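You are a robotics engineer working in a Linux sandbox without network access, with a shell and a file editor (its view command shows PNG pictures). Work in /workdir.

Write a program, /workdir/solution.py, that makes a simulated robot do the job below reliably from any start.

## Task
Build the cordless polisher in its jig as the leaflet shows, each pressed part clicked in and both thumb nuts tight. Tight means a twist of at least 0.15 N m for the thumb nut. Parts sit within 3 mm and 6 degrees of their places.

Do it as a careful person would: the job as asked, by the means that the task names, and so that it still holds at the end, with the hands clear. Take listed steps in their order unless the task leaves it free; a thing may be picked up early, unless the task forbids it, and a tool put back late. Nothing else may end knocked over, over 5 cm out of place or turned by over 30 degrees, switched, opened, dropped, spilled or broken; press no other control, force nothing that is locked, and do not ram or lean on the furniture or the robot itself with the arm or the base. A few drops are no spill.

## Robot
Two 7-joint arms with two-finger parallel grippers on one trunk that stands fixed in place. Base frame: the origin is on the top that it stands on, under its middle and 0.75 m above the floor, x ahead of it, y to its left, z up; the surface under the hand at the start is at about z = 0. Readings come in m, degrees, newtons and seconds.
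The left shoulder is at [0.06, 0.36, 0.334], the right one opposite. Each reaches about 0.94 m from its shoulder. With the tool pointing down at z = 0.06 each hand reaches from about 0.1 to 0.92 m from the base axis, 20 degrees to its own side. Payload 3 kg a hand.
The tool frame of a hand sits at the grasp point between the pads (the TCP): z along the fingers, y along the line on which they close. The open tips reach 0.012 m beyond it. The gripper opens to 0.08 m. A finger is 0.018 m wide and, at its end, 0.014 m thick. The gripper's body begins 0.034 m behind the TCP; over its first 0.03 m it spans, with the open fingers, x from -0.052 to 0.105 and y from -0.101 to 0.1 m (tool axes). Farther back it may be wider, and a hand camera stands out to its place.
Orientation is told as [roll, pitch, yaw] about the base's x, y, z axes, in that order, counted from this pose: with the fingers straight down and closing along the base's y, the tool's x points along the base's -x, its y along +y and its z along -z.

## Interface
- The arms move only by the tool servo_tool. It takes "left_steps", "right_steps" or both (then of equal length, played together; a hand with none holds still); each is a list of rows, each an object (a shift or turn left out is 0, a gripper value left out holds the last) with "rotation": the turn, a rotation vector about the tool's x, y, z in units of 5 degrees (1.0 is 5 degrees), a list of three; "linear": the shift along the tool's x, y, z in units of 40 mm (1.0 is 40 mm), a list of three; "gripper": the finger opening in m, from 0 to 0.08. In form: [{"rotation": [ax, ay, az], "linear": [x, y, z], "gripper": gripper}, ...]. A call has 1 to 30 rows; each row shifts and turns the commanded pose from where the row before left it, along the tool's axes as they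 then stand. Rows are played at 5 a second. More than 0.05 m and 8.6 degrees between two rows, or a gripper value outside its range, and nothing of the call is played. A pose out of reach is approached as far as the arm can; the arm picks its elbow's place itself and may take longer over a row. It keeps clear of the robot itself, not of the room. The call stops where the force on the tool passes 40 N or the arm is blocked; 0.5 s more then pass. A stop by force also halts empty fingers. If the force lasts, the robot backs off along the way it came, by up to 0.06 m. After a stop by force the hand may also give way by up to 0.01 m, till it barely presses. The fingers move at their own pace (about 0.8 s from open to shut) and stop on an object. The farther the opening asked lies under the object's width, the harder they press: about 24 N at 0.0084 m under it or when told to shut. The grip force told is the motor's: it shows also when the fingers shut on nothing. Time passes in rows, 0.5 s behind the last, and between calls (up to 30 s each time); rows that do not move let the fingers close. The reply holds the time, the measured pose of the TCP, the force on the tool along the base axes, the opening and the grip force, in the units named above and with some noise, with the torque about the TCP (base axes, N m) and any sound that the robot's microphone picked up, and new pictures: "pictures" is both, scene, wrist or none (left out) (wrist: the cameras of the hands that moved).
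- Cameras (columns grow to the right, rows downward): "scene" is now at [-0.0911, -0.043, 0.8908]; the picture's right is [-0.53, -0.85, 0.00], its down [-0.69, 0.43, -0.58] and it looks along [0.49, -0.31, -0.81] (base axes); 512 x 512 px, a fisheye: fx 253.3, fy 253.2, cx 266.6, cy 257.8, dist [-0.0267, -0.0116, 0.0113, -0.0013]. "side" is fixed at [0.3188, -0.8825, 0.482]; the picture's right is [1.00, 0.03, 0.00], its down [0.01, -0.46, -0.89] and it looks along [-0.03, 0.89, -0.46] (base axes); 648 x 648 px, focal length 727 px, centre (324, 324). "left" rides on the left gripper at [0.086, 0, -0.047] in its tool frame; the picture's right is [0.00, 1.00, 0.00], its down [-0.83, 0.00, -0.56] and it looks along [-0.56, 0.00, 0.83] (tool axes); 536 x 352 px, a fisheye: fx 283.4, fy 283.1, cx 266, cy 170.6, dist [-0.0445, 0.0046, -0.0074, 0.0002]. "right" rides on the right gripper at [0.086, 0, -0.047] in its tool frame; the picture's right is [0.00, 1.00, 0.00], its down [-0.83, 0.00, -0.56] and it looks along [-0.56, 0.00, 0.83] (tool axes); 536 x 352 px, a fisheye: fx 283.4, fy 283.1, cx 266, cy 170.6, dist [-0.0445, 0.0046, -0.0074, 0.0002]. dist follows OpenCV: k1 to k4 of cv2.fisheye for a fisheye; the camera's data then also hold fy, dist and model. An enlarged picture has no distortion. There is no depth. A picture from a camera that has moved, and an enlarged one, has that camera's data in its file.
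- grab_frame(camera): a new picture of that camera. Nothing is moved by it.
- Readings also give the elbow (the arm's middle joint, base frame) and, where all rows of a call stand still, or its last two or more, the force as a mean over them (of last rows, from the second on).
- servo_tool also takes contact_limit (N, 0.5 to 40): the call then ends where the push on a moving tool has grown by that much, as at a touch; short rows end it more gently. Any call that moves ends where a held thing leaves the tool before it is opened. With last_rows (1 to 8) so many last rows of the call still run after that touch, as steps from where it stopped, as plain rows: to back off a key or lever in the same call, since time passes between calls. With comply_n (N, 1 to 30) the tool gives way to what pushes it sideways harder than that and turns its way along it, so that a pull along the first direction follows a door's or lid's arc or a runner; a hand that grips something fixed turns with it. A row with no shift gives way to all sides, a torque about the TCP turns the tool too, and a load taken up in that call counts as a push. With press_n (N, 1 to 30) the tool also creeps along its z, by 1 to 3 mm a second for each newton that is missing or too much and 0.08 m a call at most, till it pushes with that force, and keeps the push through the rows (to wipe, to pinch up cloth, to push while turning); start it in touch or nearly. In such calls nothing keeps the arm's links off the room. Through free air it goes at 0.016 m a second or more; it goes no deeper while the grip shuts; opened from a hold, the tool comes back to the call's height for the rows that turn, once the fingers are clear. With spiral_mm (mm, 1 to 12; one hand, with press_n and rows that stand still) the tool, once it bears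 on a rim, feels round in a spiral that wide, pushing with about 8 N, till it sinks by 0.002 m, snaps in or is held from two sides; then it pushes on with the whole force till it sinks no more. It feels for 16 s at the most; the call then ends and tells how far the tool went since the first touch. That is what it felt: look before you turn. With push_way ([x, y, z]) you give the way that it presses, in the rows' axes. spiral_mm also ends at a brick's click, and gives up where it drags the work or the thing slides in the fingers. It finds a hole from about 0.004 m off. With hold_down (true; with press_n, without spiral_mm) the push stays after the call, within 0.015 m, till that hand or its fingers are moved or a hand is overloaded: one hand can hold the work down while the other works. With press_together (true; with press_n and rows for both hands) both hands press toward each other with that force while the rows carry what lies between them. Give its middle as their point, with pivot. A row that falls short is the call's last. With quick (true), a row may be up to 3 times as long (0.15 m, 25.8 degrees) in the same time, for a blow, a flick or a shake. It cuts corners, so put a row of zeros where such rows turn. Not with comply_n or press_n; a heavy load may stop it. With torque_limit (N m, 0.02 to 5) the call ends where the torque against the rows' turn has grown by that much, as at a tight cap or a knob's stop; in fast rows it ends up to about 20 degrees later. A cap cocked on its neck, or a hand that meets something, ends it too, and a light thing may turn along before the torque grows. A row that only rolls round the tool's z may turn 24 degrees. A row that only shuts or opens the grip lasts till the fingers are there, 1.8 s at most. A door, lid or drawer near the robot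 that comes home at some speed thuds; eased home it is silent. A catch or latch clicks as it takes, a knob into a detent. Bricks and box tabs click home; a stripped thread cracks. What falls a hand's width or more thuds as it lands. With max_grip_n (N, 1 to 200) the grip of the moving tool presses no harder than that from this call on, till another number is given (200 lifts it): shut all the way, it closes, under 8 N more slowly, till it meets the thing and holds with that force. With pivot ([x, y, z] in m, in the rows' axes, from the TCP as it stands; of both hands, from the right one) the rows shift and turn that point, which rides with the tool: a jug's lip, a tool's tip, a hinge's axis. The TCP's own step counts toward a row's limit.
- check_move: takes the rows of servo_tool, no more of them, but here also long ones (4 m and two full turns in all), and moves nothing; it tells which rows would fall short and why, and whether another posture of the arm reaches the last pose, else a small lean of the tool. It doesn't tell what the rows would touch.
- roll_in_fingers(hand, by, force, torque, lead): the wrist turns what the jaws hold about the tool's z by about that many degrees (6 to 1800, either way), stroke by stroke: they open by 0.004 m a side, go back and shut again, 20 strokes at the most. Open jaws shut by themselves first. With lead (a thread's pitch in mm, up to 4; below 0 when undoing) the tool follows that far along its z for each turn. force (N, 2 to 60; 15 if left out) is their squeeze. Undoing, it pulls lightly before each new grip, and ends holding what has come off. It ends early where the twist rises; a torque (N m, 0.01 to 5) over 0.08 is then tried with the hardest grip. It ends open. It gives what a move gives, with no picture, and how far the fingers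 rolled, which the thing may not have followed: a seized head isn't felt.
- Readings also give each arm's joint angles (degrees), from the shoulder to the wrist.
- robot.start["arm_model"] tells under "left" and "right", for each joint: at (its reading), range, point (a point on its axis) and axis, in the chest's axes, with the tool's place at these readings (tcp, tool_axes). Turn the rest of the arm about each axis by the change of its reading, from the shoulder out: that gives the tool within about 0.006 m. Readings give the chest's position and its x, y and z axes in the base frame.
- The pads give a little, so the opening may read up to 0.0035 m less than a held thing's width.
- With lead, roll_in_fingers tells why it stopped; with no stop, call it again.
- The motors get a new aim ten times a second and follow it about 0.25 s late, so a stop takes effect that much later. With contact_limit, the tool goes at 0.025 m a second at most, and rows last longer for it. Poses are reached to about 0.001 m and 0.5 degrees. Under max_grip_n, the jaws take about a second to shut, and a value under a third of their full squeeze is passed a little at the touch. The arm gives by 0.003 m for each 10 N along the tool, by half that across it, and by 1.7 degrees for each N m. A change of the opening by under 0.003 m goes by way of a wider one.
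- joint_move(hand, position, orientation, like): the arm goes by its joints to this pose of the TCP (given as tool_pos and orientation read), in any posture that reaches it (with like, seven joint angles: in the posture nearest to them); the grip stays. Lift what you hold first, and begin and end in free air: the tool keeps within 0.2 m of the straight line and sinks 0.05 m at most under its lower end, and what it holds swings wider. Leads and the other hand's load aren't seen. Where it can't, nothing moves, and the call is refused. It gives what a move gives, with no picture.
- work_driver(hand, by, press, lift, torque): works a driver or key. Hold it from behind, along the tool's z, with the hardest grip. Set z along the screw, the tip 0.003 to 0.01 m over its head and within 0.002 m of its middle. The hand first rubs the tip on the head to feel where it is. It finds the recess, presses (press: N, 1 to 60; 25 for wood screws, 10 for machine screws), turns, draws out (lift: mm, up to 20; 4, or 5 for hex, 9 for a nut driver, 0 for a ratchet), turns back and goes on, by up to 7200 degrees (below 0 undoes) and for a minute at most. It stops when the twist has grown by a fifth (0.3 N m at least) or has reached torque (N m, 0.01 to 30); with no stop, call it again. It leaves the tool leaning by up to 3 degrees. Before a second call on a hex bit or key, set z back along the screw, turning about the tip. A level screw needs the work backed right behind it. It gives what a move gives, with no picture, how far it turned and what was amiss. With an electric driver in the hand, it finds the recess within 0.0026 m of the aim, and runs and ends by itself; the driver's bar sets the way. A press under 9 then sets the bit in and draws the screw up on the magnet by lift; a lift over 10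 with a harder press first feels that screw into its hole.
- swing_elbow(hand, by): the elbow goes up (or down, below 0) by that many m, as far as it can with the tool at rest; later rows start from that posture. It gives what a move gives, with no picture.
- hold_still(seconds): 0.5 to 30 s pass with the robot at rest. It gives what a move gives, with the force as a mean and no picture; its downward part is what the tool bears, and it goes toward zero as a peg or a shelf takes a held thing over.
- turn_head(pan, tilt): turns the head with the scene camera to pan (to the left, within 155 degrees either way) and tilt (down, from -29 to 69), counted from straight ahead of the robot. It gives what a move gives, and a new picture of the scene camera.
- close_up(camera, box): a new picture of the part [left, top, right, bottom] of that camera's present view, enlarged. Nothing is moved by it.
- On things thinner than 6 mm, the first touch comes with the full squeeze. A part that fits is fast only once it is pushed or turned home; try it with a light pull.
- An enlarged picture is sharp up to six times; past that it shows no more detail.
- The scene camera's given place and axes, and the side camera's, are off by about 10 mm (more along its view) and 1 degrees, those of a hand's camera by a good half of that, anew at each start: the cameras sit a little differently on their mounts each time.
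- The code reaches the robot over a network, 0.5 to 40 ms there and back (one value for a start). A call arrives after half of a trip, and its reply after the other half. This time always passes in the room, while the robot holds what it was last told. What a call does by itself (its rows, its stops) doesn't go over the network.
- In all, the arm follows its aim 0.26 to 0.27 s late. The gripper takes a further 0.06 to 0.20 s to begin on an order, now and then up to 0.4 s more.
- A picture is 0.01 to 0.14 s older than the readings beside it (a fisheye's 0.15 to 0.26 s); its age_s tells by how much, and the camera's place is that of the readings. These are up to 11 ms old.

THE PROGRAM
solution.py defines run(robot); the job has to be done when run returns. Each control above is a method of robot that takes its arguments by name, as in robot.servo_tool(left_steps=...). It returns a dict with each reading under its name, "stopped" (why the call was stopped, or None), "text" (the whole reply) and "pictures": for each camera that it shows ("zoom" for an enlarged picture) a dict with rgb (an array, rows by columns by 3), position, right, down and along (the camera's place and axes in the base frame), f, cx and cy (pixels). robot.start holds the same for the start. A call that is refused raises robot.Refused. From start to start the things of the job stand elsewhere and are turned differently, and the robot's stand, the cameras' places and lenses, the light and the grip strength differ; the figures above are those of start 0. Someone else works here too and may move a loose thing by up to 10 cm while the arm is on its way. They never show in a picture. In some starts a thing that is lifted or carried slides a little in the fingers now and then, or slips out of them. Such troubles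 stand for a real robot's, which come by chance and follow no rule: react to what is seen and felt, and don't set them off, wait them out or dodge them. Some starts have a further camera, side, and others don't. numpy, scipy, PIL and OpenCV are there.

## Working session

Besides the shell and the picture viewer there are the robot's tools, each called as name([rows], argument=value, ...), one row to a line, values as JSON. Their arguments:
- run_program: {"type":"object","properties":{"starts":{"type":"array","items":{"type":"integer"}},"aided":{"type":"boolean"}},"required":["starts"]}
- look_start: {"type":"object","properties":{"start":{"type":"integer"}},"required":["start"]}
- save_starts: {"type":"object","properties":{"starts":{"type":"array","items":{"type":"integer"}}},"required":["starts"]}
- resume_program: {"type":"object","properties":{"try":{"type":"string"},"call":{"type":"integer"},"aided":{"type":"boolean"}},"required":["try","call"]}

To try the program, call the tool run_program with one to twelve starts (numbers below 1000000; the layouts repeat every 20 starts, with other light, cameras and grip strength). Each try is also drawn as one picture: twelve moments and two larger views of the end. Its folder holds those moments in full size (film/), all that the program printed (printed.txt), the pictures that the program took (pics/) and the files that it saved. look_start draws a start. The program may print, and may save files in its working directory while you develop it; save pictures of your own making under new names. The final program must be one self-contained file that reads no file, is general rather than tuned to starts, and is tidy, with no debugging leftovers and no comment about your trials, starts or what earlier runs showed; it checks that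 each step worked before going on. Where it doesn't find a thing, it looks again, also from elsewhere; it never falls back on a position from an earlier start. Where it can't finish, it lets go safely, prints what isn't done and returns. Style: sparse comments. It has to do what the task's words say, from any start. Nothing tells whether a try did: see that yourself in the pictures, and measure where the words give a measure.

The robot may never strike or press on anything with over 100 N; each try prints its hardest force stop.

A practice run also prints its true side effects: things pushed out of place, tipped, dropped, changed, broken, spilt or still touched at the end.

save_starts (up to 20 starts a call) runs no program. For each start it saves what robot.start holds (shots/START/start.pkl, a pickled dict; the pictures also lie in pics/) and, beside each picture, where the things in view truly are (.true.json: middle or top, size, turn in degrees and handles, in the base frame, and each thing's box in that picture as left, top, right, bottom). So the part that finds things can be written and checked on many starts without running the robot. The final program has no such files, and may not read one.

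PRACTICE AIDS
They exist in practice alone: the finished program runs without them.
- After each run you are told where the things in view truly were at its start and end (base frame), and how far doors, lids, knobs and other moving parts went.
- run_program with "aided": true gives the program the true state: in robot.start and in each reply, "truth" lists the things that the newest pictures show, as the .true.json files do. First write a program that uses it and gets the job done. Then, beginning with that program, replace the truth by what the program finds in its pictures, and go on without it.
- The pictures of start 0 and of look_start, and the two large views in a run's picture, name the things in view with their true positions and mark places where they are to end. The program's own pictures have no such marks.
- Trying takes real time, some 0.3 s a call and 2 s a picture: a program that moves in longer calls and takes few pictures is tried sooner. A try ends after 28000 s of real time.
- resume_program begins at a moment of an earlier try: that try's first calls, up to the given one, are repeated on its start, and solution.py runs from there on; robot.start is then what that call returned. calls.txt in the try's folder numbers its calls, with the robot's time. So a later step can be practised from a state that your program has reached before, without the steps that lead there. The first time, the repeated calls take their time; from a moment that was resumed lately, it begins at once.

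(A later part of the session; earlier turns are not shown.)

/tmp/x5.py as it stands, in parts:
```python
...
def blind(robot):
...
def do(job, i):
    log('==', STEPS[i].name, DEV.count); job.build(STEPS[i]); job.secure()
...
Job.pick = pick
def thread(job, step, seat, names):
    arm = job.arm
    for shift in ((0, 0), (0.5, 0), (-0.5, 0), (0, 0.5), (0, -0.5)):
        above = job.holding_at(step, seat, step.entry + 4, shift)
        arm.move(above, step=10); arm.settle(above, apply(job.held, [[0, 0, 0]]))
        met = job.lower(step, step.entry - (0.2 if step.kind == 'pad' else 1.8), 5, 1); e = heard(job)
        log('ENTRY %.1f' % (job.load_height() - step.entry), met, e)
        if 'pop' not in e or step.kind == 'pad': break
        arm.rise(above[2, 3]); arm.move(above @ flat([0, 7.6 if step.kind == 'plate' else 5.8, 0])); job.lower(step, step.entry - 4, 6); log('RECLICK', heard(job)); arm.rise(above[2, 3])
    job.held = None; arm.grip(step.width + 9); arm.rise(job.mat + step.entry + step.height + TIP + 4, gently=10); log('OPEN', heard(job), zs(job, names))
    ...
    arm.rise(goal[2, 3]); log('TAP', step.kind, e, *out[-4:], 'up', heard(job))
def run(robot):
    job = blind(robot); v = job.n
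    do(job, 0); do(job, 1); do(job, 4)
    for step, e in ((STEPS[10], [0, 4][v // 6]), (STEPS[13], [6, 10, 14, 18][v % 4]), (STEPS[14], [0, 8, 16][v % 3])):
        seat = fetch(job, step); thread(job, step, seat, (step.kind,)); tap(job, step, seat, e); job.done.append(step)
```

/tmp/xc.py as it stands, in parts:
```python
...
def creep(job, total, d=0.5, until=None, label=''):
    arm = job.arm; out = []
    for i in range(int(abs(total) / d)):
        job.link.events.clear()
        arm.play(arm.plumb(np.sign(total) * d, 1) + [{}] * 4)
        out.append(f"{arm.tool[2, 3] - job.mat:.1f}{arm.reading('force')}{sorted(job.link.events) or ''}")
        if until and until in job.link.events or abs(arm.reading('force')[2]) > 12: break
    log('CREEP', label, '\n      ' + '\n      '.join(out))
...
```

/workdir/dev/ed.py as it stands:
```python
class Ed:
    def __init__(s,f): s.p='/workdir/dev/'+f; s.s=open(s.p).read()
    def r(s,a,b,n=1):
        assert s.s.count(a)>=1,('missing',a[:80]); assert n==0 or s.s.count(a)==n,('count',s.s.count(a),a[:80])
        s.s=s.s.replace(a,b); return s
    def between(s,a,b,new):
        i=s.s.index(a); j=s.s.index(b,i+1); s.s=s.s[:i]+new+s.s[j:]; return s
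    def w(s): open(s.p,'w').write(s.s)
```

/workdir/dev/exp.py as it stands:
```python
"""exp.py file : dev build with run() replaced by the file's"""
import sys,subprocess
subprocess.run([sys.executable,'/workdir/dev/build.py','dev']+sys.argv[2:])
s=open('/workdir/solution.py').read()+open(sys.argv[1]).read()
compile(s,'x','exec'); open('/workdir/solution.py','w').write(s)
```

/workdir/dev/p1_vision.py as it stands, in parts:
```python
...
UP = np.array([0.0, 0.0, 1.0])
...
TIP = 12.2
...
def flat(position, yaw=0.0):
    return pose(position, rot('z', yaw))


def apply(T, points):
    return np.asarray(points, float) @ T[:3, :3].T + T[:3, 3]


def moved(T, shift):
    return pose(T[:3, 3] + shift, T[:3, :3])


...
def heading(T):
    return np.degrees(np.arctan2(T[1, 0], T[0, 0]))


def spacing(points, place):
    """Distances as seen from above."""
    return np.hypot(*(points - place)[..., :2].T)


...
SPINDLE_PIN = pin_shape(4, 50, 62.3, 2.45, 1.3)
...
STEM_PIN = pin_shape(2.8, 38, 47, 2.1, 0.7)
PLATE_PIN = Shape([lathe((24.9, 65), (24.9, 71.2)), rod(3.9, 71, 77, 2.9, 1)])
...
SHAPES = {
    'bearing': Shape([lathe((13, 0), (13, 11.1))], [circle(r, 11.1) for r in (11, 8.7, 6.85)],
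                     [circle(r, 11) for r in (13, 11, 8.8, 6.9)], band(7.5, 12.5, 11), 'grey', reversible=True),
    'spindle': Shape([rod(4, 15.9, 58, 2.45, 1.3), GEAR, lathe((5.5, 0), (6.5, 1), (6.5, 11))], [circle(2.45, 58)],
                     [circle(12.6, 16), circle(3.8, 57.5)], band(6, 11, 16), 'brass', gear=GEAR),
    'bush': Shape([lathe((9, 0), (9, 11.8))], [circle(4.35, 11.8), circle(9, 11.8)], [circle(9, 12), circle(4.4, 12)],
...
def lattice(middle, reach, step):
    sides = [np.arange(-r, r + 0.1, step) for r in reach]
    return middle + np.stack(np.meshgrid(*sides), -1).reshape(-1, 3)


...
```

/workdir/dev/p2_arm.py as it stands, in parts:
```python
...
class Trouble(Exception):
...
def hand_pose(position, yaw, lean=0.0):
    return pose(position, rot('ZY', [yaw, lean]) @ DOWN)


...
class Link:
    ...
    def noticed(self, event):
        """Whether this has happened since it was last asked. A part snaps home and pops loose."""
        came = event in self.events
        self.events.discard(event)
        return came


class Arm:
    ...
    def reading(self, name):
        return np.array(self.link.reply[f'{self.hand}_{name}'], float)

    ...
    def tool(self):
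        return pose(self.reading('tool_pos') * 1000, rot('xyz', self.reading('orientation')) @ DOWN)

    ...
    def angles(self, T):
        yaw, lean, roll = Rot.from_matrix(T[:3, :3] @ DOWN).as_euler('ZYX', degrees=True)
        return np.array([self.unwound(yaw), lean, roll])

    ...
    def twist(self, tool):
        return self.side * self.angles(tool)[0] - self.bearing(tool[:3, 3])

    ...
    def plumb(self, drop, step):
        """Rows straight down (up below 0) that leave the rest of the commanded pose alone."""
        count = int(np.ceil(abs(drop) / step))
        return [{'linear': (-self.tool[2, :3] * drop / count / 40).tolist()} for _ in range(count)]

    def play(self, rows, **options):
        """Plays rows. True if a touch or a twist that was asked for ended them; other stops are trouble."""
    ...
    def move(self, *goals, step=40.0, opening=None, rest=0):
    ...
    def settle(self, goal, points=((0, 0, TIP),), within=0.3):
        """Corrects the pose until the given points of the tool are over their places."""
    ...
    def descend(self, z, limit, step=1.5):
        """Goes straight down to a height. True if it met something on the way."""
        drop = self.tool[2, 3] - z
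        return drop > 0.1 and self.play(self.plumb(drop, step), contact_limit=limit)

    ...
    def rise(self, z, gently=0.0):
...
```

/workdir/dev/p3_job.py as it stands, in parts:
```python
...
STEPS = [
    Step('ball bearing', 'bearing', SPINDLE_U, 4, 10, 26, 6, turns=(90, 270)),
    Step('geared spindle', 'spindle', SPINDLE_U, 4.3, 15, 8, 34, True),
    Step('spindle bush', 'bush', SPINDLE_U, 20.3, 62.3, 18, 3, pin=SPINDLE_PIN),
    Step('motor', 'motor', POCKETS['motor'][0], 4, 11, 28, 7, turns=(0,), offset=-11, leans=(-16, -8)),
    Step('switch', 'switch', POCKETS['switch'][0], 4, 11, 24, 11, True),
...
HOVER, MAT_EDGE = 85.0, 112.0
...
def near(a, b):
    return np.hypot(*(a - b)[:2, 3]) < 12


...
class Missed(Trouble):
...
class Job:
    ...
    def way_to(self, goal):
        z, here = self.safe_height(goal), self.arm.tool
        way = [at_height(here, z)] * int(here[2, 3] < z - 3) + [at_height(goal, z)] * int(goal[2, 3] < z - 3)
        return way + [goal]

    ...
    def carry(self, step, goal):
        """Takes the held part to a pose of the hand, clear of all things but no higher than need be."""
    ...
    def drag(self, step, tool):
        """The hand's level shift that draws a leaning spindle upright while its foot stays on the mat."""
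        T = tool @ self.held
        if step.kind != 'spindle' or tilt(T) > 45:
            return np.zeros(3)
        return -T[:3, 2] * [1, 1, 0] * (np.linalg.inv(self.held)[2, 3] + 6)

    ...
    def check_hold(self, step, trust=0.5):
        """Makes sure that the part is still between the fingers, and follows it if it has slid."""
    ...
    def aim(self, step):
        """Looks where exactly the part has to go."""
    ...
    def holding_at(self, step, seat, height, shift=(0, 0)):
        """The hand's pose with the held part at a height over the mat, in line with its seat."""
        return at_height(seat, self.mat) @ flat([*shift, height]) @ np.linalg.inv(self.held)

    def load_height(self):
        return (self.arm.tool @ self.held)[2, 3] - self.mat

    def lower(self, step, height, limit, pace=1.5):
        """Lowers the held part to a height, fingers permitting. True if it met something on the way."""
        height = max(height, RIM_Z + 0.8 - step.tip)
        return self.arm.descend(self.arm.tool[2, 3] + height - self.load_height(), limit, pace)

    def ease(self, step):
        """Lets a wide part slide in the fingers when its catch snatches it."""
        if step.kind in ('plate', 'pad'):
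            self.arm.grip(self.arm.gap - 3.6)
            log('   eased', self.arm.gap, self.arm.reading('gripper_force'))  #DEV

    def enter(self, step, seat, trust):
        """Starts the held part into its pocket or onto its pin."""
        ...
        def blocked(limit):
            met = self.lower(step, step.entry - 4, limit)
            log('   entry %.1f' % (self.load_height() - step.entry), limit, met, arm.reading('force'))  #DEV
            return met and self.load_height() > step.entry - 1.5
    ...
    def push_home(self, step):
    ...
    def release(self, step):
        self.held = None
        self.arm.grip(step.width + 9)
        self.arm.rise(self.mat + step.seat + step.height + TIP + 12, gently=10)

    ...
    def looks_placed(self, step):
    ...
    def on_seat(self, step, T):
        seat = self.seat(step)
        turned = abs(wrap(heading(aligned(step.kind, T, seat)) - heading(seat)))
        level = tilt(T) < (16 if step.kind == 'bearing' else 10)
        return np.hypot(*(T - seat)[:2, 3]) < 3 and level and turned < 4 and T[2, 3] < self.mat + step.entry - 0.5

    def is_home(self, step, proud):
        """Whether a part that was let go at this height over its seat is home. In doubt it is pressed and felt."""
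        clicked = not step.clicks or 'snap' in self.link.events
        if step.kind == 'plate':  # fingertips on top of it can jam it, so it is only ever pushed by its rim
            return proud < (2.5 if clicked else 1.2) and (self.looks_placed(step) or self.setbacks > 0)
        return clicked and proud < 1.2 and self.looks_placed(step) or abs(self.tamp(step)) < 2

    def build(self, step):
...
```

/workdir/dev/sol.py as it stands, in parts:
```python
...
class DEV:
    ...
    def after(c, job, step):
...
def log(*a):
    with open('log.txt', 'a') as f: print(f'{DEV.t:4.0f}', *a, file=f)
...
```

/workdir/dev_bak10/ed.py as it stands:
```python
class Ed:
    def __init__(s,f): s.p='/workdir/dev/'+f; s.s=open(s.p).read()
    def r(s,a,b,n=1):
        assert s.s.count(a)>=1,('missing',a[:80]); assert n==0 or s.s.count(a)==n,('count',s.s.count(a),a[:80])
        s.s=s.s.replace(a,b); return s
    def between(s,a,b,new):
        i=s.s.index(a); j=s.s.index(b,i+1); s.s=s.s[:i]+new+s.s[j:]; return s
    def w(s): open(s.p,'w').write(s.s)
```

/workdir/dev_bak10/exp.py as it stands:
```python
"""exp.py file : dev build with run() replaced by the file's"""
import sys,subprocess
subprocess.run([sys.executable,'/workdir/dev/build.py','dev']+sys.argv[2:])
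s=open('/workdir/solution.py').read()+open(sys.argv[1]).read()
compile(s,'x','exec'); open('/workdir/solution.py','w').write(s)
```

```bash
cd /workdir; python dev/stats.py 036 037 038 039 2>/dev/null | grep -E "power|speed wh|balance|backing|polish|bush"; grep -n -E "PLATE_PIN|STEM_PIN|SPINDLE_PIN|'plate'|'pad'|'button'" dev/p1_vision.py; grep -h -E "ENTRY|OPEN|TAP|RECLICK" runs/044_start*/log.txt | cut -c6-130 | grep -A2 -B1 -E "OPEN.*pad" | grep -v "^--" | grep -v "ENTRY -[1-3]"; for f in runs/03[6-9]_start*/log.txt; do sed -n '/== polishing/,$p' $f | grep -E " entry|SPIRAL" | head -3| cut -c8-50 | tr '\n' ';'; echo; done | grep -E "True"
```

```text
spindle bush  | pin 0.77/0.86 [-0.06  0.19]±0.4 | inspect 0.89/0.97 [0.2  0.01 0.11]±0.2 | hold 0.78/0.83 [-1.1   0.06 -0.05  0.12  0.21  0.45]±0.8 miss 4/25 | placed 0.80/0.83 [0.03 0.02]±0.7
power button  | pin 0.63/0.72 [0.08 0.27]±0.5 | inspect 0.99/1.00 [ 0.   -0.02 -0.19]±0.2 | hold 0.79/0.87 [ 0.48 -0.11 -1.11  0.17  0.05  0.26]±0.6 miss 4/22 | placed 0.85/0.98 [ 0.18 -0.02]±0.5 spiral [0.8 1. ]
speed wheel   | pin 0.62/0.69 [ 0.29 -0.03]±0.4 | inspect 0.96/0.97 [ 0.26 -0.04  0.51]±0.1 | hold 0.73/0.81 [ 0.93 -0.15 -1.34  0.02  0.35  0.57]±0.4 miss 12/27 | placed 0.91/0.99 [ 0.15 -0.09]±0.5 spiral [-1.15  1.35]
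balance ring  | pin 0.79/0.83 [0.43 0.53]±0.5 | inspect 0.90/0.94 [0.19 0.04 0.01]±0.2 | hold 0.85/0.93 [-0.2   0.04 -0.18  0.03 -0.24  0.2 ]±0.3 miss 7/23 | placed 0.94/0.96 [0.53 0.7 ]±0.7 spiral [0.07 0.67]
backing plat  | pin 0.80/0.83 [0.56 0.43]±0.5 | inspect 0.90/0.95 [0.15 0.09 0.51]±0.2 | hold 0.72/0.92 [-0.1  -0.1  -0.28 -0.16  0.02  0.24]±0.4 miss 7/24 | placed 0.57/0.87 [0.68 0.24]±0.7 spiral [-1.85 -0.2 ]
polishing pa  | pin 0.68/0.90 [0.81 0.12]±0.7 | inspect 0.90/0.93 [-0.14 -0.05 -0.14]±0.1 | hold 0.73/0.89 [-0.48 -0.19 -0.37  0.07 -0.32  0.47]±0.3 miss 0/20 | placed 0.63/0.81 [0.69 0.3 ]±0.7
190:SPINDLE_PIN = pin_shape(4, 50, 62.3, 2.45, 1.3)
192:STEM_PIN = pin_shape(2.8, 38, 47, 2.1, 0.7)
193:PLATE_PIN = Shape([lathe((24.9, 65), (24.9, 71.2)), rod(3.9, 71, 77, 2.9, 1)])
217:    'button': Shape([rod(8.4, 0.3, 12.4, 6.8, 1.5)], [circle(6.8, 12.4), circle(3.2, 0), circle(8.4, 0)],
222:    'plate': Shape([lathe((24.9, 15.1), (24.9, 21.2)), rod(3.9, 21, 27, 2.9, 1), lathe((11, 0), (11, 15))],
224:    'pad': Shape([lathe((25.5, 0), (25.5, 8), (27.9, 18.5), (25.1, 22.3))],
579:    if found and kind in ('button', 'wheel', 'pad'):
ENTRY 0.5 False []
OPEN [] {'ing pad': [273.0, 80.0, 90.0, 0]}
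TAP pad 0 2.1/-0.3 2.1/0.4 2.1/0.2 0.9/0.3['snap'] up []
ENTRY -0.9 False []
ENTRY 0.4 False []
OPEN [] {'ing pad': [272.0, 80.0, 90.0, 0]}
TAP pad 8 1.9/0.0 1.9/0.4 1.5/1.1 0.8/1.7['snap'] up []
ENTRY -0.3 False []
OPEN [] {'ing pad': [272.0, 79.0, 90.0, 0]}
TAP pad 8 1.7/2.0 1.7/0.8 1.7/1.2 0.9/0.4['snap'] up []
ENTRY -0.7 False []
ENTRY 0.7 False []
OPEN [] {'ing pad': [272.0, 80.0, 90.0, 0]}
TAP pad 16 2.0/0.9 1.9/0.3 1.9/-0.5 0.8/1.2['snap'] up []
ENTRY 1.6 False []
OPEN [] {'ing pad': [273.0, 81.0, 90.0, 0]}
TAP pad 16 1.8/0.5 0.8/1.3 0.9/0.5 0.6/4.2['snap'] up []
ENTRY 0.2 False []
OPEN [] {'ing pad': [273.0, 80.0, 90.0, 0]}
TAP pad 0 2.9/0.5 1.7/0.6 1.9/0.5 1.0/-0.6['pop', 'snap'] up []
ENTRY 0.3 False []
OPEN [] {'ing pad': [271.0, 80.0, 90.0, 0]}
TAP pad 16 0.9/0.7 0.9/1.1 0.9/0.6 0.6/2.0['pop', 'snap'] up []
ENTRY -0.9 False ['pop']
OPEN [] {'ing pad': [273.0, 79.0, 90.0, 0]}
TAP pad 0 1.6/0.0 1.5/0.6 1.5/1.9 0.6/0.8['snap'] up []
ENTRY 0.1 False []
OPEN [] {'ing pad': [272.0, 80.0, 90.0, 0]}
TAP pad 8 1.3/0.8 1.3/1.4 1.3/1.8 0.6/3.0['snap'] up []
ENTRY 0.7 False []
OPEN [] {'ing pad': [272.0, 80.0, 90.0, 0]}
TAP pad 16 2.1/0.7 1.1/0.5 1.2/1.3 0.4/1.4['pop', 'snap'] up []
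ENTRY 0.6 False []
OPEN [] {'ing pad': [273.0, 78.0, 73.0, 15]}
TAP pad 0 -1.0/-1.4 -2.2/-0.2 -2.1/0.6 -2.1/1.1 up []
 entry -1.5 4 True [ 0.7  0.3 -0.4]; entry -3.1 8 False [-0.4 -1.   0. ];
```

```bash
cd /workdir; for f in runs/046_start0 runs/039_start80; do sed -n '/== spindle bush/,/== motor/p' $f/log.txt | cut -c1-170; done; sed -n 52,100p runs/046_start0/calls.txt | cut -c1-150; ls runs/046_start0/film
```

```text
  65 == spindle bush 53
  65    plan [150.   0.] [227.  215.   21.2] False 32.0 tried 0 room 7.1
  69    settle 0 [-0.09 -0.48  0.4 ]
  71    grip [ 0.2  0.4 -0.3] gap 16.7 24.0
  71    carry [14, 14, 20, 23, 23, 23, 23, 38, 50, 71, 75, 75, 75] x [227. 232. 272.] 0.97
  76    settle 0 [-0.08  0.03 -0.2 ]
  78    entry -4.9 4 False [-0.3 -0.9 -0.3]
  81    *** heard: pop call 67
  83    *** heard: snap call 68
  83    seat -0.7 [0.2 0.4 0.5]
  86    *** heard: pop call 71
  86    settle 0 [-0.42 -0.36  0.9 ]
  89    pretamp spindle
  90    tamp spindle 17 -8.1 [-0.7  0.2 -0.2]
  94    settle 2 [-0.06  0.46 -0.3 ]
  97    pretamp spindle
  98    tamp spindle 17 -8.5 [-0.4 -0.2 -0.3]
  98 == motor 80
 168 == spindle bush call 113
 169    pin 0.85 [-0.26  0.75] [271.31  80.77]
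 169    plan [150.   0.] [226.95 214.65  21.2 ] False 32.0 tried 0 room 7.4
 172    inspect [(0.98, '[226.64 214.87   6.  ] 0.00', 'TRUE-off [0.36 0.13 0.1 ] yaw -90.0 tilt 0')] [0.98 0.13]
 174    settle 0 [ 0.11 -0.24  1.8 ]
 176    grip [0.06 0.33 0.3 ] gap 16.2 35.0
 176    carry [14, 14, 20, 23, 23, 23, 23, 35, 50, 71, 75, 75, 75] x [227. 232. 271.] 0.97
 181    hold 0.79 [-1.29  0.27 -0.01] TRUE-off [-0.09  0.76  0.6 ] yaw -154.0 tilt 0
 183    settle 2 [-0.21 -0.21 -0.01]
 185    entry -3.5 4 False [ 0.7 -0.3  0.1]
 188    *** heard: pop call 132
 189    *** heard: snap call 133
 189    seat 1.6 [-1.   0.8  0. ]
 193    settle 0 [ 0.28  0.7  -0.2 ]
 196    tamp bush 8 -0.1 [-0.7  0.2  0.5]
 198    *** heard: pop call 139
 198    settle 0 [-0.22  0.4   0.7 ]
 201    pretamp spindle
 202    tamp spindle 17 -7.9 [ 0.2 -1.1 -0.1]
 204    settle 1 [0.08 0.8  0.6 ]
 207    pretamp spindle
 209    tamp spindle 17 -7.9 [-0.1  0.1 -1. ]
 209 == motor call 147
52 63.5 s servo_tool
53 64.7 s servo_tool
54 64.9 s check_move
55 64.9 s check_move
56 67.4 s servo_tool
57 67.4 s grab_frame
58 68.6 s servo_tool
59 69.9 s servo_tool
60 71.0 s servo_tool
61 71.2 s check_move
62 71.2 s check_move
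63 72.3 s servo_tool
64 75.7 s servo_tool
65 76.4 s servo_tool
66 78.1 s servo_tool
67 81.0 s servo_tool
68 82.7 s servo_tool
69 83.6 s servo_tool
70 84.7 s servo_tool
71 86.0 s servo_tool
72 89.0 s servo_tool
73 90.1 s servo_tool
74 90.8 s servo_tool
75 92.1 s servo_tool
76 92.8 s servo_tool
77 93.6 s servo_tool
78 96.7 s servo_tool
79 97.6 s servo_tool
80 98.5 s servo_tool
81 98.5 s check_move
82 98.5 s check_move
83 100.5 s servo_tool
84 100.5 s grab_frame
85 101.6 s servo_tool
86 102.3 s servo_tool
87 103.8 s servo_tool
88 105.0 s servo_tool
89 105.2 s check_move
90 105.2 s check_move
91 105.2 s check_move
92 105.2 s check_move
93 106.4 s servo_tool
94 111.3 s servo_tool
95 112.0 s servo_tool
96 112.8 s servo_tool
97 113.9 s servo_tool
98 114.6 s servo_tool
99 115.3 s servo_tool
100 116.0 s servo_tool
00_0s.png
01_11s.png
02_22s.png
03_39s.png
04_51s.png
05_62s.png
06_76s.png
07_89s.png
08_102s.png
09_125s.png
10_139s.png
11_152s.png
```

```bash
cd /workdir; sed -n '/== motor/,$p' runs/039_start80/log.txt | grep -v -E "settle|cand" | cut -c1-190 | head -70; grep -h -B1 "hold alt" runs/0[23]*/log.txt | grep -v "^--" | cut -c8-120 | paste - - | sed 's/  */ /g' | sort | awk '{print}' | cut -c1-170 | tail -50
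```

```text
 209 == motor call 147
 211    housing 0.61 [271.56 -29.99   6.  ] 90.07
 211    plan [ 90.25 -16.  ] [227.24 268.93  27.21] False 42.0 tried 0 room 11.6
 213    inspect [(0.8, '[226.57 280.05   6.  ] 90.13', 'TRUE-off [ 0.44 -0.05  0.1 ] yaw -90.0 tilt 0')] [0.8 0.5]
 218    grip [-0.19 -0.15 -0.31] gap 27.1 34.8
 218    carry [6, 6, 6, 6, 6, 15, 15, 15, 21, 39, 54, 54, 54, 21, 42, 54, 54, 16] x [226. 231. 272.] 0.58
 225    hold 0.57 [-1.24  1.21  0.45] TRUE-off [-0.32 -1.29  5.04] yaw -90.0 tilt 13
 225    hold alt 0.73 [-4.02  0.1  -3.25] 12.8
 231    entry -4.9 4 False [ 0.9 -1.6  3.7]
 231    seat 2.1 [ 0.9 -1.6  3.7]
 235    SHORT [ 1.31 -0.91  8.4 ] [ 36.4  17.8  21.3 146.2 -21.6  18.3 -12.7] ['t: 235.1']
 236    STOP servo_tool stopped in row 1 (right hand): the force on the tool passed its limit at 51 N (the readings are from after the stop); the commanded pose is now the measured one
 236 TROUBLE stopped in row 1 (right hand): the force on the tool passed its limit at 51 N (the readings are from after the stop); the commanded pose is now the measured one
 253      tumbled search
 253    hunt [271.  33.] 55 0.79 [275.64  34.21  23.3 ] 89.95 tilt 37.5 TRUE-off [-0.12  0.21 -0.68] yaw -91.0 tilt 35
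 262    housing 0.52 [271.58 -29.44   6.  ] 90.06
 262    plan [ 80. -10.] [272.08  28.5   41.01] True 47.8 tried 0 room 8.4
 272    grip [ 0.62  0.   -1.31] gap 27.3 35.2
 272 TROUBLE the motor has to be turned up
 272    righting [209.15 243.44  26.37] [266.12  20.  ] left 14 drop 0 refused 4
 272    carry [62, 62, 62, 29, 29, 25, 25, 25, 25, 24, 24, 24, 23, 23, 20, 21, 21, 21, 21, 21, 20, 20, 19, 10, 9, 9, 8, 8, 13, 13, 13] x [273. 211. 209.] 0.54
 285    set down [-0.05  0.06 -0.57] [0.3 0.4 0.1]
 306      tumbled search
 306    hunt [207. 247.] 55 0.97 [209.76 245.44   6.27] -94.06 tilt 1.4 TRUE-off [ 0.34  0.49 -0.21] yaw 86.0 tilt 0
 315    housing 0.63 [271.15 -29.42   6.  ] 90.02
 324 TROUBLE no way was found to take the motor
 343      tumbled search
 343    hunt [210. 246.] 55 0.97 [209.89 245.74   6.11] -94.11 tilt 1.5 TRUE-off [0.75 0.3  0.03] yaw 86.0 tilt 0
 351    housing 0.61 [271.28 -29.46   6.  ] 90.04
 361 TROUBLE no way was found to take the motor
 362 Traceback (most recent call last):
  File "solution.py", line 1885, in run
    job.run()
    ~~~~~~~^^
  File "solution.py", line 1864, in run
    self.build(step)
    ~~~~~~~~~~^^^^^^
  File "solution.py", line 1809, in build
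    self.pick(step)
    ~~~~~~~~~^^^^^^
  File "solution.py", line 1482, in pick
    T, tool, poor = self.approach(step)
                    ~~~~~~~~~~~~~^^^^^^
  File "solution.py", line 1464, in approach
    raise Lost(f'no way was found to take the {step.name}')
<run_path>.Lost: no way was found to take the motor

 hold 0.61 [-0.26 -0.37 0.58] TRUE-off [0.03 0.45 0.2 ] yaw -90.0 tilt 0	 hold alt 0.86 [ 3.4 -0.07 3.79] 13.7
 hold 0.61 [-0.31 0.42 0.09] TRUE-off [ 0.27 -0.21 0.5 ] yaw -120.0 tilt 0	 hold alt 0.67 [-11.35 1.8 5.49] 2.8
 hold 0.61 [-3.89 -0.12 3.33] TRUE-off [ 0.07 -0.33 -4.6 ] yaw -90.0 tilt 0	 hold alt 0.98 [ 0.35 -0.13 3.42] 0.3
 hold 0.62 [2.21 0.03 0.25] TRUE-off [ 0.29 0.36 -2.4 ] yaw -90.0 tilt 0	 hold alt 0.83 [-0.04 0.04 2.11] 2.8
 hold 0.63 [ 3.36 0.09 -1.66] 	 hold alt 0.86 [-0.74 0.12 0.17] 3.0
 hold 0.63 [-0.08 0.23 -0.4 ] 	 hold alt 0.64 [-2.63 -0.06 4.28] 0.5
 hold 0.63 [-0.2 0.36 -0.17] TRUE-off [ 0.12 -0.23 -0.8 ] yaw -119.0 tilt 0	 hold alt 0.72 [-1.88 0.45 4.94] 1.7
 hold 0.63 [-0.24 0.13 0.1 ] 	 hold alt 0.85 [6.12 0.27 0.93] 19.9
 hold 0.63 [-1.12 -0.14 0.7 ] TRUE-off [ 0.27 -0.03 0.3 ] yaw -120.0 tilt 0	 hold alt 0.61 [-1.2 -0.12 0.85] 0.3
 hold 0.63 [-1.7 -0.04 0.71] TRUE-off [0.14 0.43 0.29] yaw 17.0 tilt 2	 hold alt 0.89 [ 0.7 -0.1 -0.05] 2.1
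 hold 0.63 [-1.91 0.1 0.93] TRUE-off [ 0.12 -0.35 -0.45] yaw -30.0 tilt 2	 hold alt 0.93 [0.69 0.03 0.27] 2.4
 hold 0.64 [ 3.53 -0.17 -2.26] TRUE-off [-0.39 -0.63 0.6 ] yaw -44.0 tilt 3	 hold alt 0.93 [-1.55 -0.15 0.47] 3.4
 hold 0.64 [-0.33 -0.62 -0.57] 	 hold alt 0.65 [-0.37 -0.63 -0.55] 0.1
 hold 0.64 [-0.34 -0.09 0.06] TRUE-off [ 0.45 -1.04 0. ] yaw -120.0 tilt 0	 hold alt 0.72 [-7.97 0.64 5.16] 0.3
 hold 0.65 [ 0.27 -0.23 -0.57] TRUE-off [-0.04 -0.29 -0.1 ] yaw -120.0 tilt 0	 hold alt 0.65 [-0.28 -0.37 -1.31] 3.0
 hold 0.65 [ 0.43 0.09 -0.71] TRUE-off [-0.49 -0.68 0.58] yaw -90.0 tilt 0	 hold alt 0.79 [3.11 0.25 1.94] 10.5
 hold 0.65 [-0.08 0.23 -0.53] 	 hold alt 0.75 [-2.32 0.15 4.47] 1.9
 hold 0.65 [-0.5 0.25 -0.08] TRUE-off [-0.3 -1.38 0.05] yaw -90.0 tilt 0	 hold alt 0.78 [2.54 0.16 1.93] 9.8
 hold 0.65 [-0.66 -0.16 0.1 ] TRUE-off [-0.3 0.02 0.08] yaw -91.0 tilt 0	 hold alt 0.66 [-1.34 0.5 0.47] 0.5
 hold 0.65 [-0.76 -0.01 0.29] TRUE-off [-0.1 0.41 0.4 ] yaw -120.0 tilt 0	 hold alt 0.76 [-1.49 -0.21 5.42] 4.4
 hold 0.66 [ 2.69 0.52 -1.19] TRUE-off [ 0.2 -0.39 -2.4 ] yaw -90.0 tilt 0	 hold alt 0.81 [0.11 0.43 1.77] 1.8
 hold 0.66 [-0.43 0.32 0.09] TRUE-off [-0.56 -0.24 0.2 ] yaw -120.0 tilt 0	 hold alt 0.86 [7.28 0.32 0.02] 19.5
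 hold 0.66 [-0.59 0.1 0.07] TRUE-off [-0.05 -0.61 0.1 ] yaw -119.0 tilt 0	 hold alt 0.65 [-8.82 0.75 4.98] 0.8
 hold 0.66 [-0.7 -0.2 0.44] TRUE-off [-0.49 -0.2 -0.1 ] yaw -120.0 tilt 0	 hold alt 0.72 [-1.01 -0.26 5.33] 4.3
 hold 0.66 [-3.35 0.81 1.82] TRUE-off [ 0. -0.78 0. ] yaw -121.0 tilt 0	 hold alt 0.67 [-3.34 0.8 1.74] 0.2
 hold 0.67 [ 0.14 0.09 -0.41] 	 hold alt 0.65 [-0.09 0.05 -0.3 ] 0.3
 hold 0.67 [-0.44 0.48 -0.12] TRUE-off [-0.34 -0.85 -0.3 ] yaw -124.0 tilt 0	 hold alt 0.71 [-1.68 0.52 -0.65] 2.6
 hold 0.67 [-0.56 0.32 0.08] TRUE-off [-0.69 0.2 0.1 ] yaw -120.0 tilt 0	 hold alt 0.76 [6.37 0.42 0.2 ] 18.8
 hold 0.67 [-1.38 -0.42 1.09] TRUE-off [-0.08 1.41 0.5 ] yaw -120.0 tilt 0	 hold alt 0.69 [-0.77 -0.52 4. ] 3.3
 hold 0.67 [-2.04 0.43 0.51] TRUE-off [0.36 0.04 0.5 ] yaw -121.0 tilt 0	 hold alt 0.68 [-12.63 0.54 6.65] 11.8
 hold 0.68 [ 2.77 -0.31 -1.47] 	 hold alt 0.92 [-0.92 -0.4 0.24] 3.1
 hold 0.68 [-0.05 -0.03 -0.19] TRUE-off [-0.13 -0.37 -0.48] yaw -90.0 tilt 0	 hold alt 0.85 [ 3.69 -0.08 2.76] 13.3
 hold 0.68 [-0.09 0.62 -0.62] TRUE-off [-0.89 -0.57 0.2 ] yaw -120.0 tilt 0	 hold alt 0.78 [6.51 0.6 1.38] 18.7
 hold 0.68 [-0.34 0.25 -0.7 ] TRUE-off [-0.34 -0.12 -0. ] yaw -121.0 tilt 0	 hold alt 0.68 [2.9 0.3 0.32] 7.3
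 hold 0.68 [-0.48 0.21 -0.21] TRUE-off [ 0.06 -0.05 0.3 ] yaw -119.0 tilt 0	 hold alt 0.8 [-0.47 0.12 1.27] 4.0
 hold 0.68 [-0.51 0.23 -0.05] TRUE-off [ 0.4 -0.57 -0.65] yaw -90.0 tilt 0	 hold alt 0.88 [4.41 0.26 3.19] 16.3
 hold 0.68 [-0.66 0.31 -0.29] TRUE-off [0.43 0.07 0.6 ] yaw -120.0 tilt 0	 hold alt 0.69 [-0.56 0.26 -1. ] 1.8
 hold 0.68 [-0.91 -0.15 0.38] TRUE-off [ 0.5 0.01 -0. ] yaw -120.0 tilt 0	 hold alt 0.71 [-3.01 0. 4.24] 0.4
 hold 0.68 [-2.96 0.32 2.13] TRUE-off [-0.43 0.51 -0.4 ] yaw -120.0 tilt 0	 hold alt 0.68 [-2.99 0.32 2.15] 0.1
 hold 0.69 [ 0.12 0.22 -0.34] TRUE-off [-0.14 -0.25 -0.3 ] yaw -120.0 tilt 0	 hold alt 0.71 [-0.23 0.3 0.45] 1.7
 hold 0.69 [ 0.16 0.13 -0.78] TRUE-off [ 0.27 -0. 0.7 ] yaw -121.0 tilt 0	 hold alt 0.66 [-0.02 0.17 -0.3 ] 1.0
 hold 0.69 [-0.15 0.23 -0.38] TRUE-off [-0.49 0.24 0.51] yaw -90.0 tilt 0	 hold alt 0.69 [-0.12 0.23 -0.39] 0.0
 hold 0.69 [-0.37 -0.09 -0.52] 	 hold alt 0.8 [-3.69 -0.21 4.52] 0.5
 hold 0.69 [-0.56 -0.03 0.27] TRUE-off [ 0.05 -0.28 -0.05] yaw -30.0 tilt 1	 hold alt 0.71 [-0.63 -0.02 0.29] 0.1
 hold 0.69 [-0.58 0.15 0.04] TRUE-off [ 0.41 -0.21 -0.3 ] yaw -120.0 tilt 0	 hold alt 0.71 [-1.17 -0.13 4.47] 2.9
 hold 0.69 [-0.59 0.36 -0.21] TRUE-off [ 0.11 -0.24 0.44] yaw -89.0 tilt 0	 hold alt 0.88 [3.18 0.16 2.52] 12.7
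 hold 0.69 [-1.73 -0.14 0.77] TRUE-off [-0.56 0.6 0.31] yaw -120.0 tilt 1	 hold alt 0.71 [-2.15 -0.11 5.17] 2.7
 hold 0.7 [ 0.31 -0.02 -0.77] 	 hold alt 0.79 [-2.34 -0.05 -0.16] 1.5
 hold 0.7 [-0.31 0.21 -0.37] 	 hold alt 0.87 [5.25 0.27 0.25] 15.3
 hold 0.7 [-0.6 0.27 -0.65] TRUE-off [ 0.26 -0.57 0.2 ] yaw -120.0 tilt 0	 hold alt 0.66 [-1.76 0.22 -1.51] 4.2
```

```bash
cd /workdir/dev; cat > /tmp/e50.py <<'E'
from ed import Ed
e=Ed('p2_arm.py')
e.r('''    def feel_for_hole(self):''','''    def creep(self, z, limit):
        """Like descend, but in steps so small that it ends right at a click, or with a push hardly over the limit."""
        for _ in range(50):
            if self.reading('force')[2] > limit:
                return True
            if self.tool[2, 3] < z or 'snap' in self.link.events:
                break
            self.play(self.plumb(0.3, 1))
            log('      creep %.1f' % (self.tool[2, 3] - z), self.tool[:2, 3], self.reading('force'))  #DEV
        return False

    def feel_for_hole(self):''')
e.w()
e=Ed('p3_job.py')
e.r('''@dataclass(eq=False)
class Step:''','''@dataclass
class Cap:
    """A part that, pushed on in the fingers, would lever the one under it loose. It is let slide down and then tapped."""
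    depth: float      # how far onto its pin it is let go
    brim: float       # radius at which its underside can press that pin home again
    aside: float      # how far off its axis the hand taps it


@dataclass(eq=False)
class Step:''')
e.r('''    pin: Shape = None
''','''    pin: Shape = None
    cap: Cap = None
''')
e.r("17, 3, True, STEM_PIN),","17, 3, True, STEM_PIN, Cap(2.3, 5.8, 0)),")
e.r("50, 8, True, SPINDLE_PIN),","50, 8, True, SPINDLE_PIN, Cap(1.6, 7.6, 15)),")
e.r("56, 8, True, PLATE_PIN),","56, 8, True, PLATE_PIN, Cap(-0.5, 0, 15)),")
e.r('''        self.failed = []      # grasps that came to nothing
''','''        self.failed = []      # grasps that came to nothing
        self.loose = set()    # steps whose part popped loose when it was already covered
''')
e.between("    def ease(self, step):","    def enter(self",'''    def line_up(self, step, seat, shift):
        """Brings the held part just over its seat."""
        above = self.holding_at(step, seat, step.entry + 4, shift)
        self.arm.rise(above[2, 3])
        self.arm.move(above, step=10)
        self.arm.settle(above, apply(self.held, [[u, 0, 0] for u in ((110, -124) if step.kind == 'lid' else (0,))]))

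''')
e.between("    def enter(self","        def blocked(limit):",'''    def enter(self, step, seat):
        """Starts the held part into its pocket or onto its pin."""
''')
e.r('''            above = self.holding_at(step, seat, step.entry + 4, shift)
            arm.rise(above[2, 3])
            arm.move(above, step=10)
            arm.settle(above, ends)
''','''            self.line_up(step, seat, shift)
''')
e.r('''            arm.feel_for_hole()
        if self.load_height() > step.entry - 1.8:''','''            self.arm.feel_for_hole()
        if self.load_height() > step.entry - 1.8:''')
e.r("step.seat - (6 if step.kind in ('plate', 'pad') else 2.5), 16)","step.seat - 2.5, 16)")
e.between("    def insert(self","    def release(self",'''    def thread(self, step, seat):
        """Starts a cap onto its pin without bearing on it. Each miss tells where the pin is less likely to be."""
        arm, heard = self.arm, self.link.noticed
        spots = lattice([0, 0, 0], [2, 2, 0], 0.25)
        odds = np.exp(-spacing(spots, np.zeros(3)) / 0.35)
        for _ in range(9):
            shift = max(spots, key=lambda spot: odds @ np.exp(-(spacing(spots, spot) / 0.5) ** 2))
            self.line_up(step, seat, shift[:2])
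            z = arm.tool[2, 3] + step.entry - self.load_height()
            met = arm.descend(z + 1.8, 4, 1) or arm.creep(z - step.cap.depth, 3)
            tried = (np.linalg.inv(seat) @ arm.tool @ self.held)[:3, 3]
            log('   thread', step.kind, shift[:2], tried[:2], '%.1f' % (self.load_height() - step.entry), met, sorted(self.link.events))  #DEV
            mendable = step.cap.brim and 'pop' in self.link.events and self.setbacks < 3
            if not met and not mendable and not heard('snap'):
                return
            odds *= np.interp(spacing(spots, tried), [0.2, 0.7 + 0.4 * met], [0.1, 1])
            if mendable:
                self.press_pin(step, seat)
        raise Missed(f'the {step.name} did not go on')

    def press_pin(self, step, seat):
        """Clicks the part that bears the pin home again, with the underside of the held cap."""
        for way in (1, -1, 1):
            self.link.noticed('pop')
            self.line_up(step, seat, way * step.cap.brim * self.arm.tool[:2, 1] @ seat[:2, :2])
            self.lower(step, step.entry - 4, 6)
            log('   press pin %.1f' % (self.load_height() - step.entry), sorted(self.link.events))  #DEV
            if self.link.noticed('snap') and 'pop' not in self.link.events:
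                return
        self.link.events.add('pop')
        raise Trouble(f'the part under the {step.name} has come loose')

    def insert(self, step, seat, trust=0.5):
        """Puts the held part in as far as the fingers can take it."""
        self.carry(step, self.holding_at(step, seat, step.entry + 13))
        self.check_hold(step, trust)
        if step.cap:
            return self.thread(step, seat)
        self.enter(step, seat)
        if step.kind != 'nut':
            self.push_home(step)

''')
e.between("    def tamp(self","        for limit in limits:",'''    def poise(self, top, opening=0, aside=0):
        """Brings the fingertips over a point. They close only when they are clear of the work."""
        arm, along = self.arm, heading(self.housing)
        goal = hand_pose(top + 18 * UP, along + 90 * round((arm.angles(arm.tool)[0] - along) / 90)) @ flat([aside, 0, 0])
        way = [goal] if np.hypot(*(arm.tool - goal)[:2, 3]) < 12 + aside else self.way_to(goal)
        arm.rise(way[0][2, 3])
        arm.move(*way, step=25, opening=opening, rest=3)
        arm.settle(goal, within=0.6)

    def tap(self, step, seat):
        """Clicks a cap that lies loose on its pin, with no more push than that takes. True if it is home."""
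        arm, top = self.arm, np.r_[seat[:2, 3], self.mat + step.seat + SHAPES[step.kind].face[0, 2] + TIP]
        self.poise(top, aside=step.cap.aside)
        self.link.noticed('snap')
        arm.descend(top[2] + 3.2, 4)
        pressed = arm.creep(top[2] - 2.5, 8)
        proud = arm.tool[2, 3] - top[2]
        log('   tap', step.kind, step.cap.aside, '%.1f' % proud, arm.reading('force'), sorted(self.link.events))  #DEV
        arm.rise(top[2] + 14)
        return proud < 3.5 if 'snap' in self.link.events else pressed and proud < 0.8

    def tamp(self, step, limits=(8, 14, 22, 8)):
        """Presses a part home with the fingertips. Gives how high it then stands over its seat."""
        arm, top = self.arm, apply(self.seat(step), [70 * (step.kind == 'lid'), 0, step.height + TIP])
        self.poise(top, 11 if step.kind in ('bush', 'ring') else 0)
''')
e.r("""            if limit == 17: arm.descend(top[2] - 6, 10); log('   pretamp', step.kind)  #DEV
""","")
e.r('''        arm.rise(goal[2, 3])
        return proud''','''        arm.rise(top[2] + 12)
        return proud''')
e.between("    def secure(self","    def on_seat(self",'''    def stack(self, u):
        return [step for step in self.done if step.u == u and step.clicks]

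    def secure(self):
        """Presses the clicked parts that are not yet covered again, for as long as one is heard to pop loose."""
        bare = [step for step in self.done if self.stack(step.u) == [step]]
        for _ in range(5):
            if not self.link.noticed('pop'):
                return
            for step in bare:
                if abs(self.tamp(step, (10, 17))) > 2.5:
                    self.done.remove(step)
                    raise Trouble(f'the {step.name} has left its place')
        raise Trouble('a pressed part keeps coming loose')

    def reseat(self):
        """Covered parts that popped loose are pushed down through those on top of them."""
        for step in self.loose:
            self.tamp(self.stack(step.u)[-1], (17, 22))
            print(f'Not sure: the {step.name} is pressed down, but it popped loose and may not have clicked in again.')

''')
e.between("    def is_home(self","    def build(self",'''    def is_home(self, step, seat, proud):
        """Whether a part that was let go at this height over its seat is home. In doubt it is pressed and felt."""
        if step.cap:
            return (proud == np.inf or self.looks_placed(step)) and self.tap(step, seat)
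        clicked = not step.clicks or 'snap' in self.link.events
        return clicked and proud < 1.2 and self.looks_placed(step) or abs(self.tamp(step)) < 2

''')
e.r("('bearing', 'nut', 'plate')","('bearing', 'nut')")
e.between("        elif step.kind == 'plate':\n            seat = T","        else:\n            seat = T","")
e.r("self.is_home(step, proud)","self.is_home(step, seat, proud)")
e.r('''        self.lost = None
        self.done.append(step)
''','''        if step.clicks and step.pin and self.link.noticed('pop'):
            self.loose.add(self.stack(step.u)[0])
            log('LOOSE', step.name)  #DEV
        self.lost = None
        self.done.append(step)
''')
e.r('''        if not self.on_seat(step, T) or jammed and step.kind not in ('bearing', 'nut'):
            seat = self.aim(step)
''','''        if not self.on_seat(step, T) or jammed and step.kind not in ('bearing', 'nut'):
            if step.clicks and not near(T, self.seat(step)):
                self.secure()
            seat = self.aim(step)
''')
e.r('''            self.secure(always=step is STEPS[-1])
            DEV.after(self, step)  #DEV
''','''            self.secure()
        self.reseat()
''')
e.r('''        arm, seat = self.arm, self.seat(step)
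        goal = moved(arm.tool, seat''','''        arm, seat = self.arm, moved(self.seat(step), UNCLICKED * bool(step.cap) * UP)
        goal = moved(arm.tool, seat''')
e.r('''HOVER, MAT_EDGE = 85.0, 112.0
''','''HOVER, MAT_EDGE, UNCLICKED = 85.0, 112.0, 1.4
''')
e.r('''            end = moved(goal, self.drag(step, goal))
            if stance not in refused and all(''','''            end = moved(goal, self.drag(step, goal))
            if len(step.turns) == 1 and not -50 < arm.twist(hand_pose(spot, heading(goal @ self.held))) < 140:
                continue
            if stance not in refused and all(''')
e.w()
E
PYTHONPATH=.:$PYTHONPATH python /tmp/e50.py; grep -n -A8 -E "^def (lattice|spacing|heading|tilt)" p1_vision.py; sed -n 195,226p p1_vision.py
```

```text
46:def tilt(T):
47-    return np.degrees(np.arccos(np.clip(T[2, 2], -1, 1)))
48-
49-
50:def heading(T):
51-    return np.degrees(np.arctan2(T[1, 0], T[0, 0]))
52-
53-
54:def spacing(points, place):
55-    """Distances as seen from above."""
56-    return np.hypot(*(points - place)[..., :2].T)
57-
58-
59-def nudged(T, x, axes=np.eye(3)):
60-    turn = Rot.from_rotvec(axes @ np.radians(x[3:6])).as_matrix()
61-    return pose(T[:3, 3] + axes @ x[:3], turn @ T[:3, :3])
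62-
--
488:def lattice(middle, reach, step):
489-    sides = [np.arange(-r, r + 0.1, step) for r in reach]
490-    return middle + np.stack(np.meshgrid(*sides), -1).reshape(-1, 3)
491-
492-
493-def tumbled_guesses(views, shape, middle, reach):
494-    """Place by place, the likeliest first: poses in any orientation whose outline and colour show in all the views."""
495-    places = lattice(middle, (reach, reach, 34), 2)
496-    total = sum(scores.max(0)[order].astype(float) for scores, order in
MOTOR_FLAT = outline(37.1, 19.6, 0.1, 21.8, 3.05)
HOLE = Shape(rims=[circle(3.7, 24)], face=band(0.5, 2.2, 24), colour='black')
SHAPES = {
    'bearing': Shape([lathe((13, 0), (13, 11.1))], [circle(r, 11.1) for r in (11, 8.7, 6.85)],
                     [circle(r, 11) for r in (13, 11, 8.8, 6.9)], band(7.5, 12.5, 11), 'grey', reversible=True),
    'spindle': Shape([rod(4, 15.9, 58, 2.45, 1.3), GEAR, lathe((5.5, 0), (6.5, 1), (6.5, 11))], [circle(2.45, 58)],
                     [circle(12.6, 16), circle(3.8, 57.5)], band(6, 11, 16), 'brass', gear=GEAR),
    'bush': Shape([lathe((9, 0), (9, 11.8))], [circle(4.35, 11.8), circle(9, 11.8)], [circle(9, 12), circle(4.4, 12)],
                  band(5.3, 8.2, 12), 'white', reversible=True),
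    'motor': Shape([can(13.9, -21.7, 21.6), can(13.75, -21.7, -15.5), PINION], [MOTOR_FLAT],
                   [MOTOR_FLAT, outline(6.2, 19, 0.1, 21.8, -18.6)],
                   fill(2.5, 13, 21.8, -18.8), 'black', 360, reversible=True, gear=PINION),
    'switch': Shape([block(15.9, 23.8, 19.9, 1, 0.85), rod(2.8, 20, 43, 2.1, 0.7)], [],
                    [outline(16, 24, 0.8, 19.7), outline(16, 24, 0.8, 0.5), circle(2.7, 42.5)], fill(13, 21, 20), 'black', 180),
    'speed': Shape([block(17.9, 35.8, 22, 1.1, 1), rod(2.8, 22, 43, 2.1, 0.7)], [], [outline(18, 36, 0.8, 21.7)],
                   fill(15, 33, 22), 'green', 180),
    'battery': Shape([block(67.6, 37.7, 19.8, 2.9, 2.1)], [], [outline(67.2, 37.2, 2.5, 19.2)],
                     fill(64, 34, 20, step=4), 'blue', 180, reversible=True),
    'lid': Shape([block(274, 56, 24, 12.7, 0.5)], [circle(r, 24, u) for u, r in HOLES], [],
                 fill(250, 44, 24, step=10), 'black', 360),
    'nut': Shape([rod(9.75, 0, 12.1, 9.25, 0.5)], [circle(3.3, 12.1)], [circle(9.5, 12), circle(3.2, 12)],
                 band(4.2, 8.5, 12), 'brass', reversible=True),
    'button': Shape([rod(8.4, 0.3, 12.4, 6.8, 1.5)], [circle(6.8, 12.4), circle(3.2, 0), circle(8.4, 0)],
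                    [circle(8.2, 11)], band(1.5, 6.2, 12), 'red'),
    'wheel': Shape([rod(8, 0.2, 11, 7.05, 2.1)], [circle(3.2, 0)], [circle(7.5, 10.5)], band(1.5, 6, 11), 'yellow'),
    'ring': Shape([lathe((16, 0), (16, 12))], [circle(4.3, 12), circle(16, 12)], [circle(16, 12), circle(4.3, 12)],
                  band(6, 14.5, 12), 'grey', reversible=True),
    'plate': Shape([lathe((24.9, 15.1), (24.9, 21.2)), rod(3.9, 21, 27, 2.9, 1), lathe((11, 0), (11, 15))],
                   [circle(4.3, 0)], [circle(25, 21)], band(8, 23, 21), 'blue'),
    'pad': Shape([lathe((25.5, 0), (25.5, 8), (27.9, 18.5), (25.1, 22.3))],
                 [circle(25.1, 22.3), circle(4.3, 0), circle(25.5, 0)], [circle(27.5, 19)], band(5, 24, 22), 'yellow'),
}
```

```bash
cd /workdir/dev; cat > /tmp/e51.py <<'E'
from ed import Ed
e=Ed('p3_job.py')
e.between("    def thread(self","        spots = lattice([0, 0, 0]",'''    def mendable(self, step):
        """Whether the part under a cap has popped loose while it can still be got at."""
        return step.cap and step.cap.brim and 'pop' in self.link.events and self.setbacks < 4

    def thread(self, step, seat):
        """Starts a cap onto its pin without bearing on it. Each miss tells where the pin is less likely to be."""
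        arm = self.arm
''')
e.r('''            shift = max(spots, key''','''            if self.mendable(step):
                self.press_pin(step, seat)
            shift = max(spots, key''')
e.between("            mendable = step.cap.brim","            odds *=",'''            if not met and not self.mendable(step) and not self.link.noticed('snap'):
                return
''')
e.r('''            if mendable:
                self.press_pin(step, seat)
''','')
e.r("return (proud == np.inf or self.looks_placed(step)) and self.tap(step, seat)","return not self.mendable(step) and (proud == np.inf or self.looks_placed(step)) and self.tap(step, seat)")
e.r('''        jammed = step is self.stuck and (T - self.seat(step))[2, 3] > 1.2
        if not self.on_seat(step, T) or jammed and step.kind not in ('bearing', 'nut'):
''','''        jammed = step is self.stuck and (T - self.seat(step))[2, 3] > 1.2 + 2 * bool(step.cap)
        if not self.on_seat(step, T) or self.mendable(step) or jammed and step.kind not in ('bearing', 'nut'):
''')
e.r("if step.clicks and step.pin and self.link.noticed('pop'):","if step.clicks and step.pin and 'pop' in self.link.events:")
e.r("raise Trouble(f'the {step.name} has left its place')","raise RuntimeError(f'the {step.name} has left its place')")
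e.r("raise Trouble('a pressed part keeps coming loose')","raise RuntimeError('a pressed part keeps coming loose')")
e.r("return proud < 3.5 if 'snap' in self.link.events else pressed and proud < 0.8","return 'snap' in self.link.events or pressed and proud < 0.8")
e.between("            self.tamp(self.stack(step.u)[-1], (17, 22))","    def on_seat(",'''            self.link.noticed('snap')
            self.tamp(self.stack(step.u)[-1], (17, 22))
            if not self.link.noticed('snap'):
                print(f'Not done: the {step.name} popped loose. It is pressed down, but has not clicked again.')

''')
e.r('''        """Starts the held part into its pocket or onto its pin."""
        def blocked''','''        """Starts the held part into its pocket or onto its pin."""
        arm = self.arm

        def blocked''')
e.r('''            self.arm.feel_for_hole()
        if self.load_height() > step.entry - 1.8:''','''            arm.feel_for_hole()
        if self.load_height() > step.entry - 1.8:''')
e.w()
E
PYTHONPATH=.:$PYTHONPATH python /tmp/e51.py; cd ..; python - <<'E'
s=open('/tmp/x5.py').read()
s=s[:s.index('def thread(job')]
s+='''
def run(robot):
    job = blind(robot); v = job.n; at = {}
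    STEPS[14].cap.aside = [0, 13, 17][v % 3]
    _thread = Job.thread
    def thread(self, step, seat):
        _thread(self, step, seat); at[step.u] = (self.arm.tool @ self.held)[:2, 3]
    Job.thread = thread
    def aim(self, step):
        T = self.seat(step).copy(); T[:2, 3] = at.get(step.u, T[:2, 3]); return T
    Job.aim = aim
    try:
        for i in (0, 1) + (4, 10) * (v < 5) + (13, 14): do(job, i)
    except Exception as t: log('FAIL', __import__('traceback').format_exc()[-300:])
'''
open('/tmp/x7.py','w').write(s)
E
python dev/exp.py /tmp/x7.py
```

```text
(no output)
```

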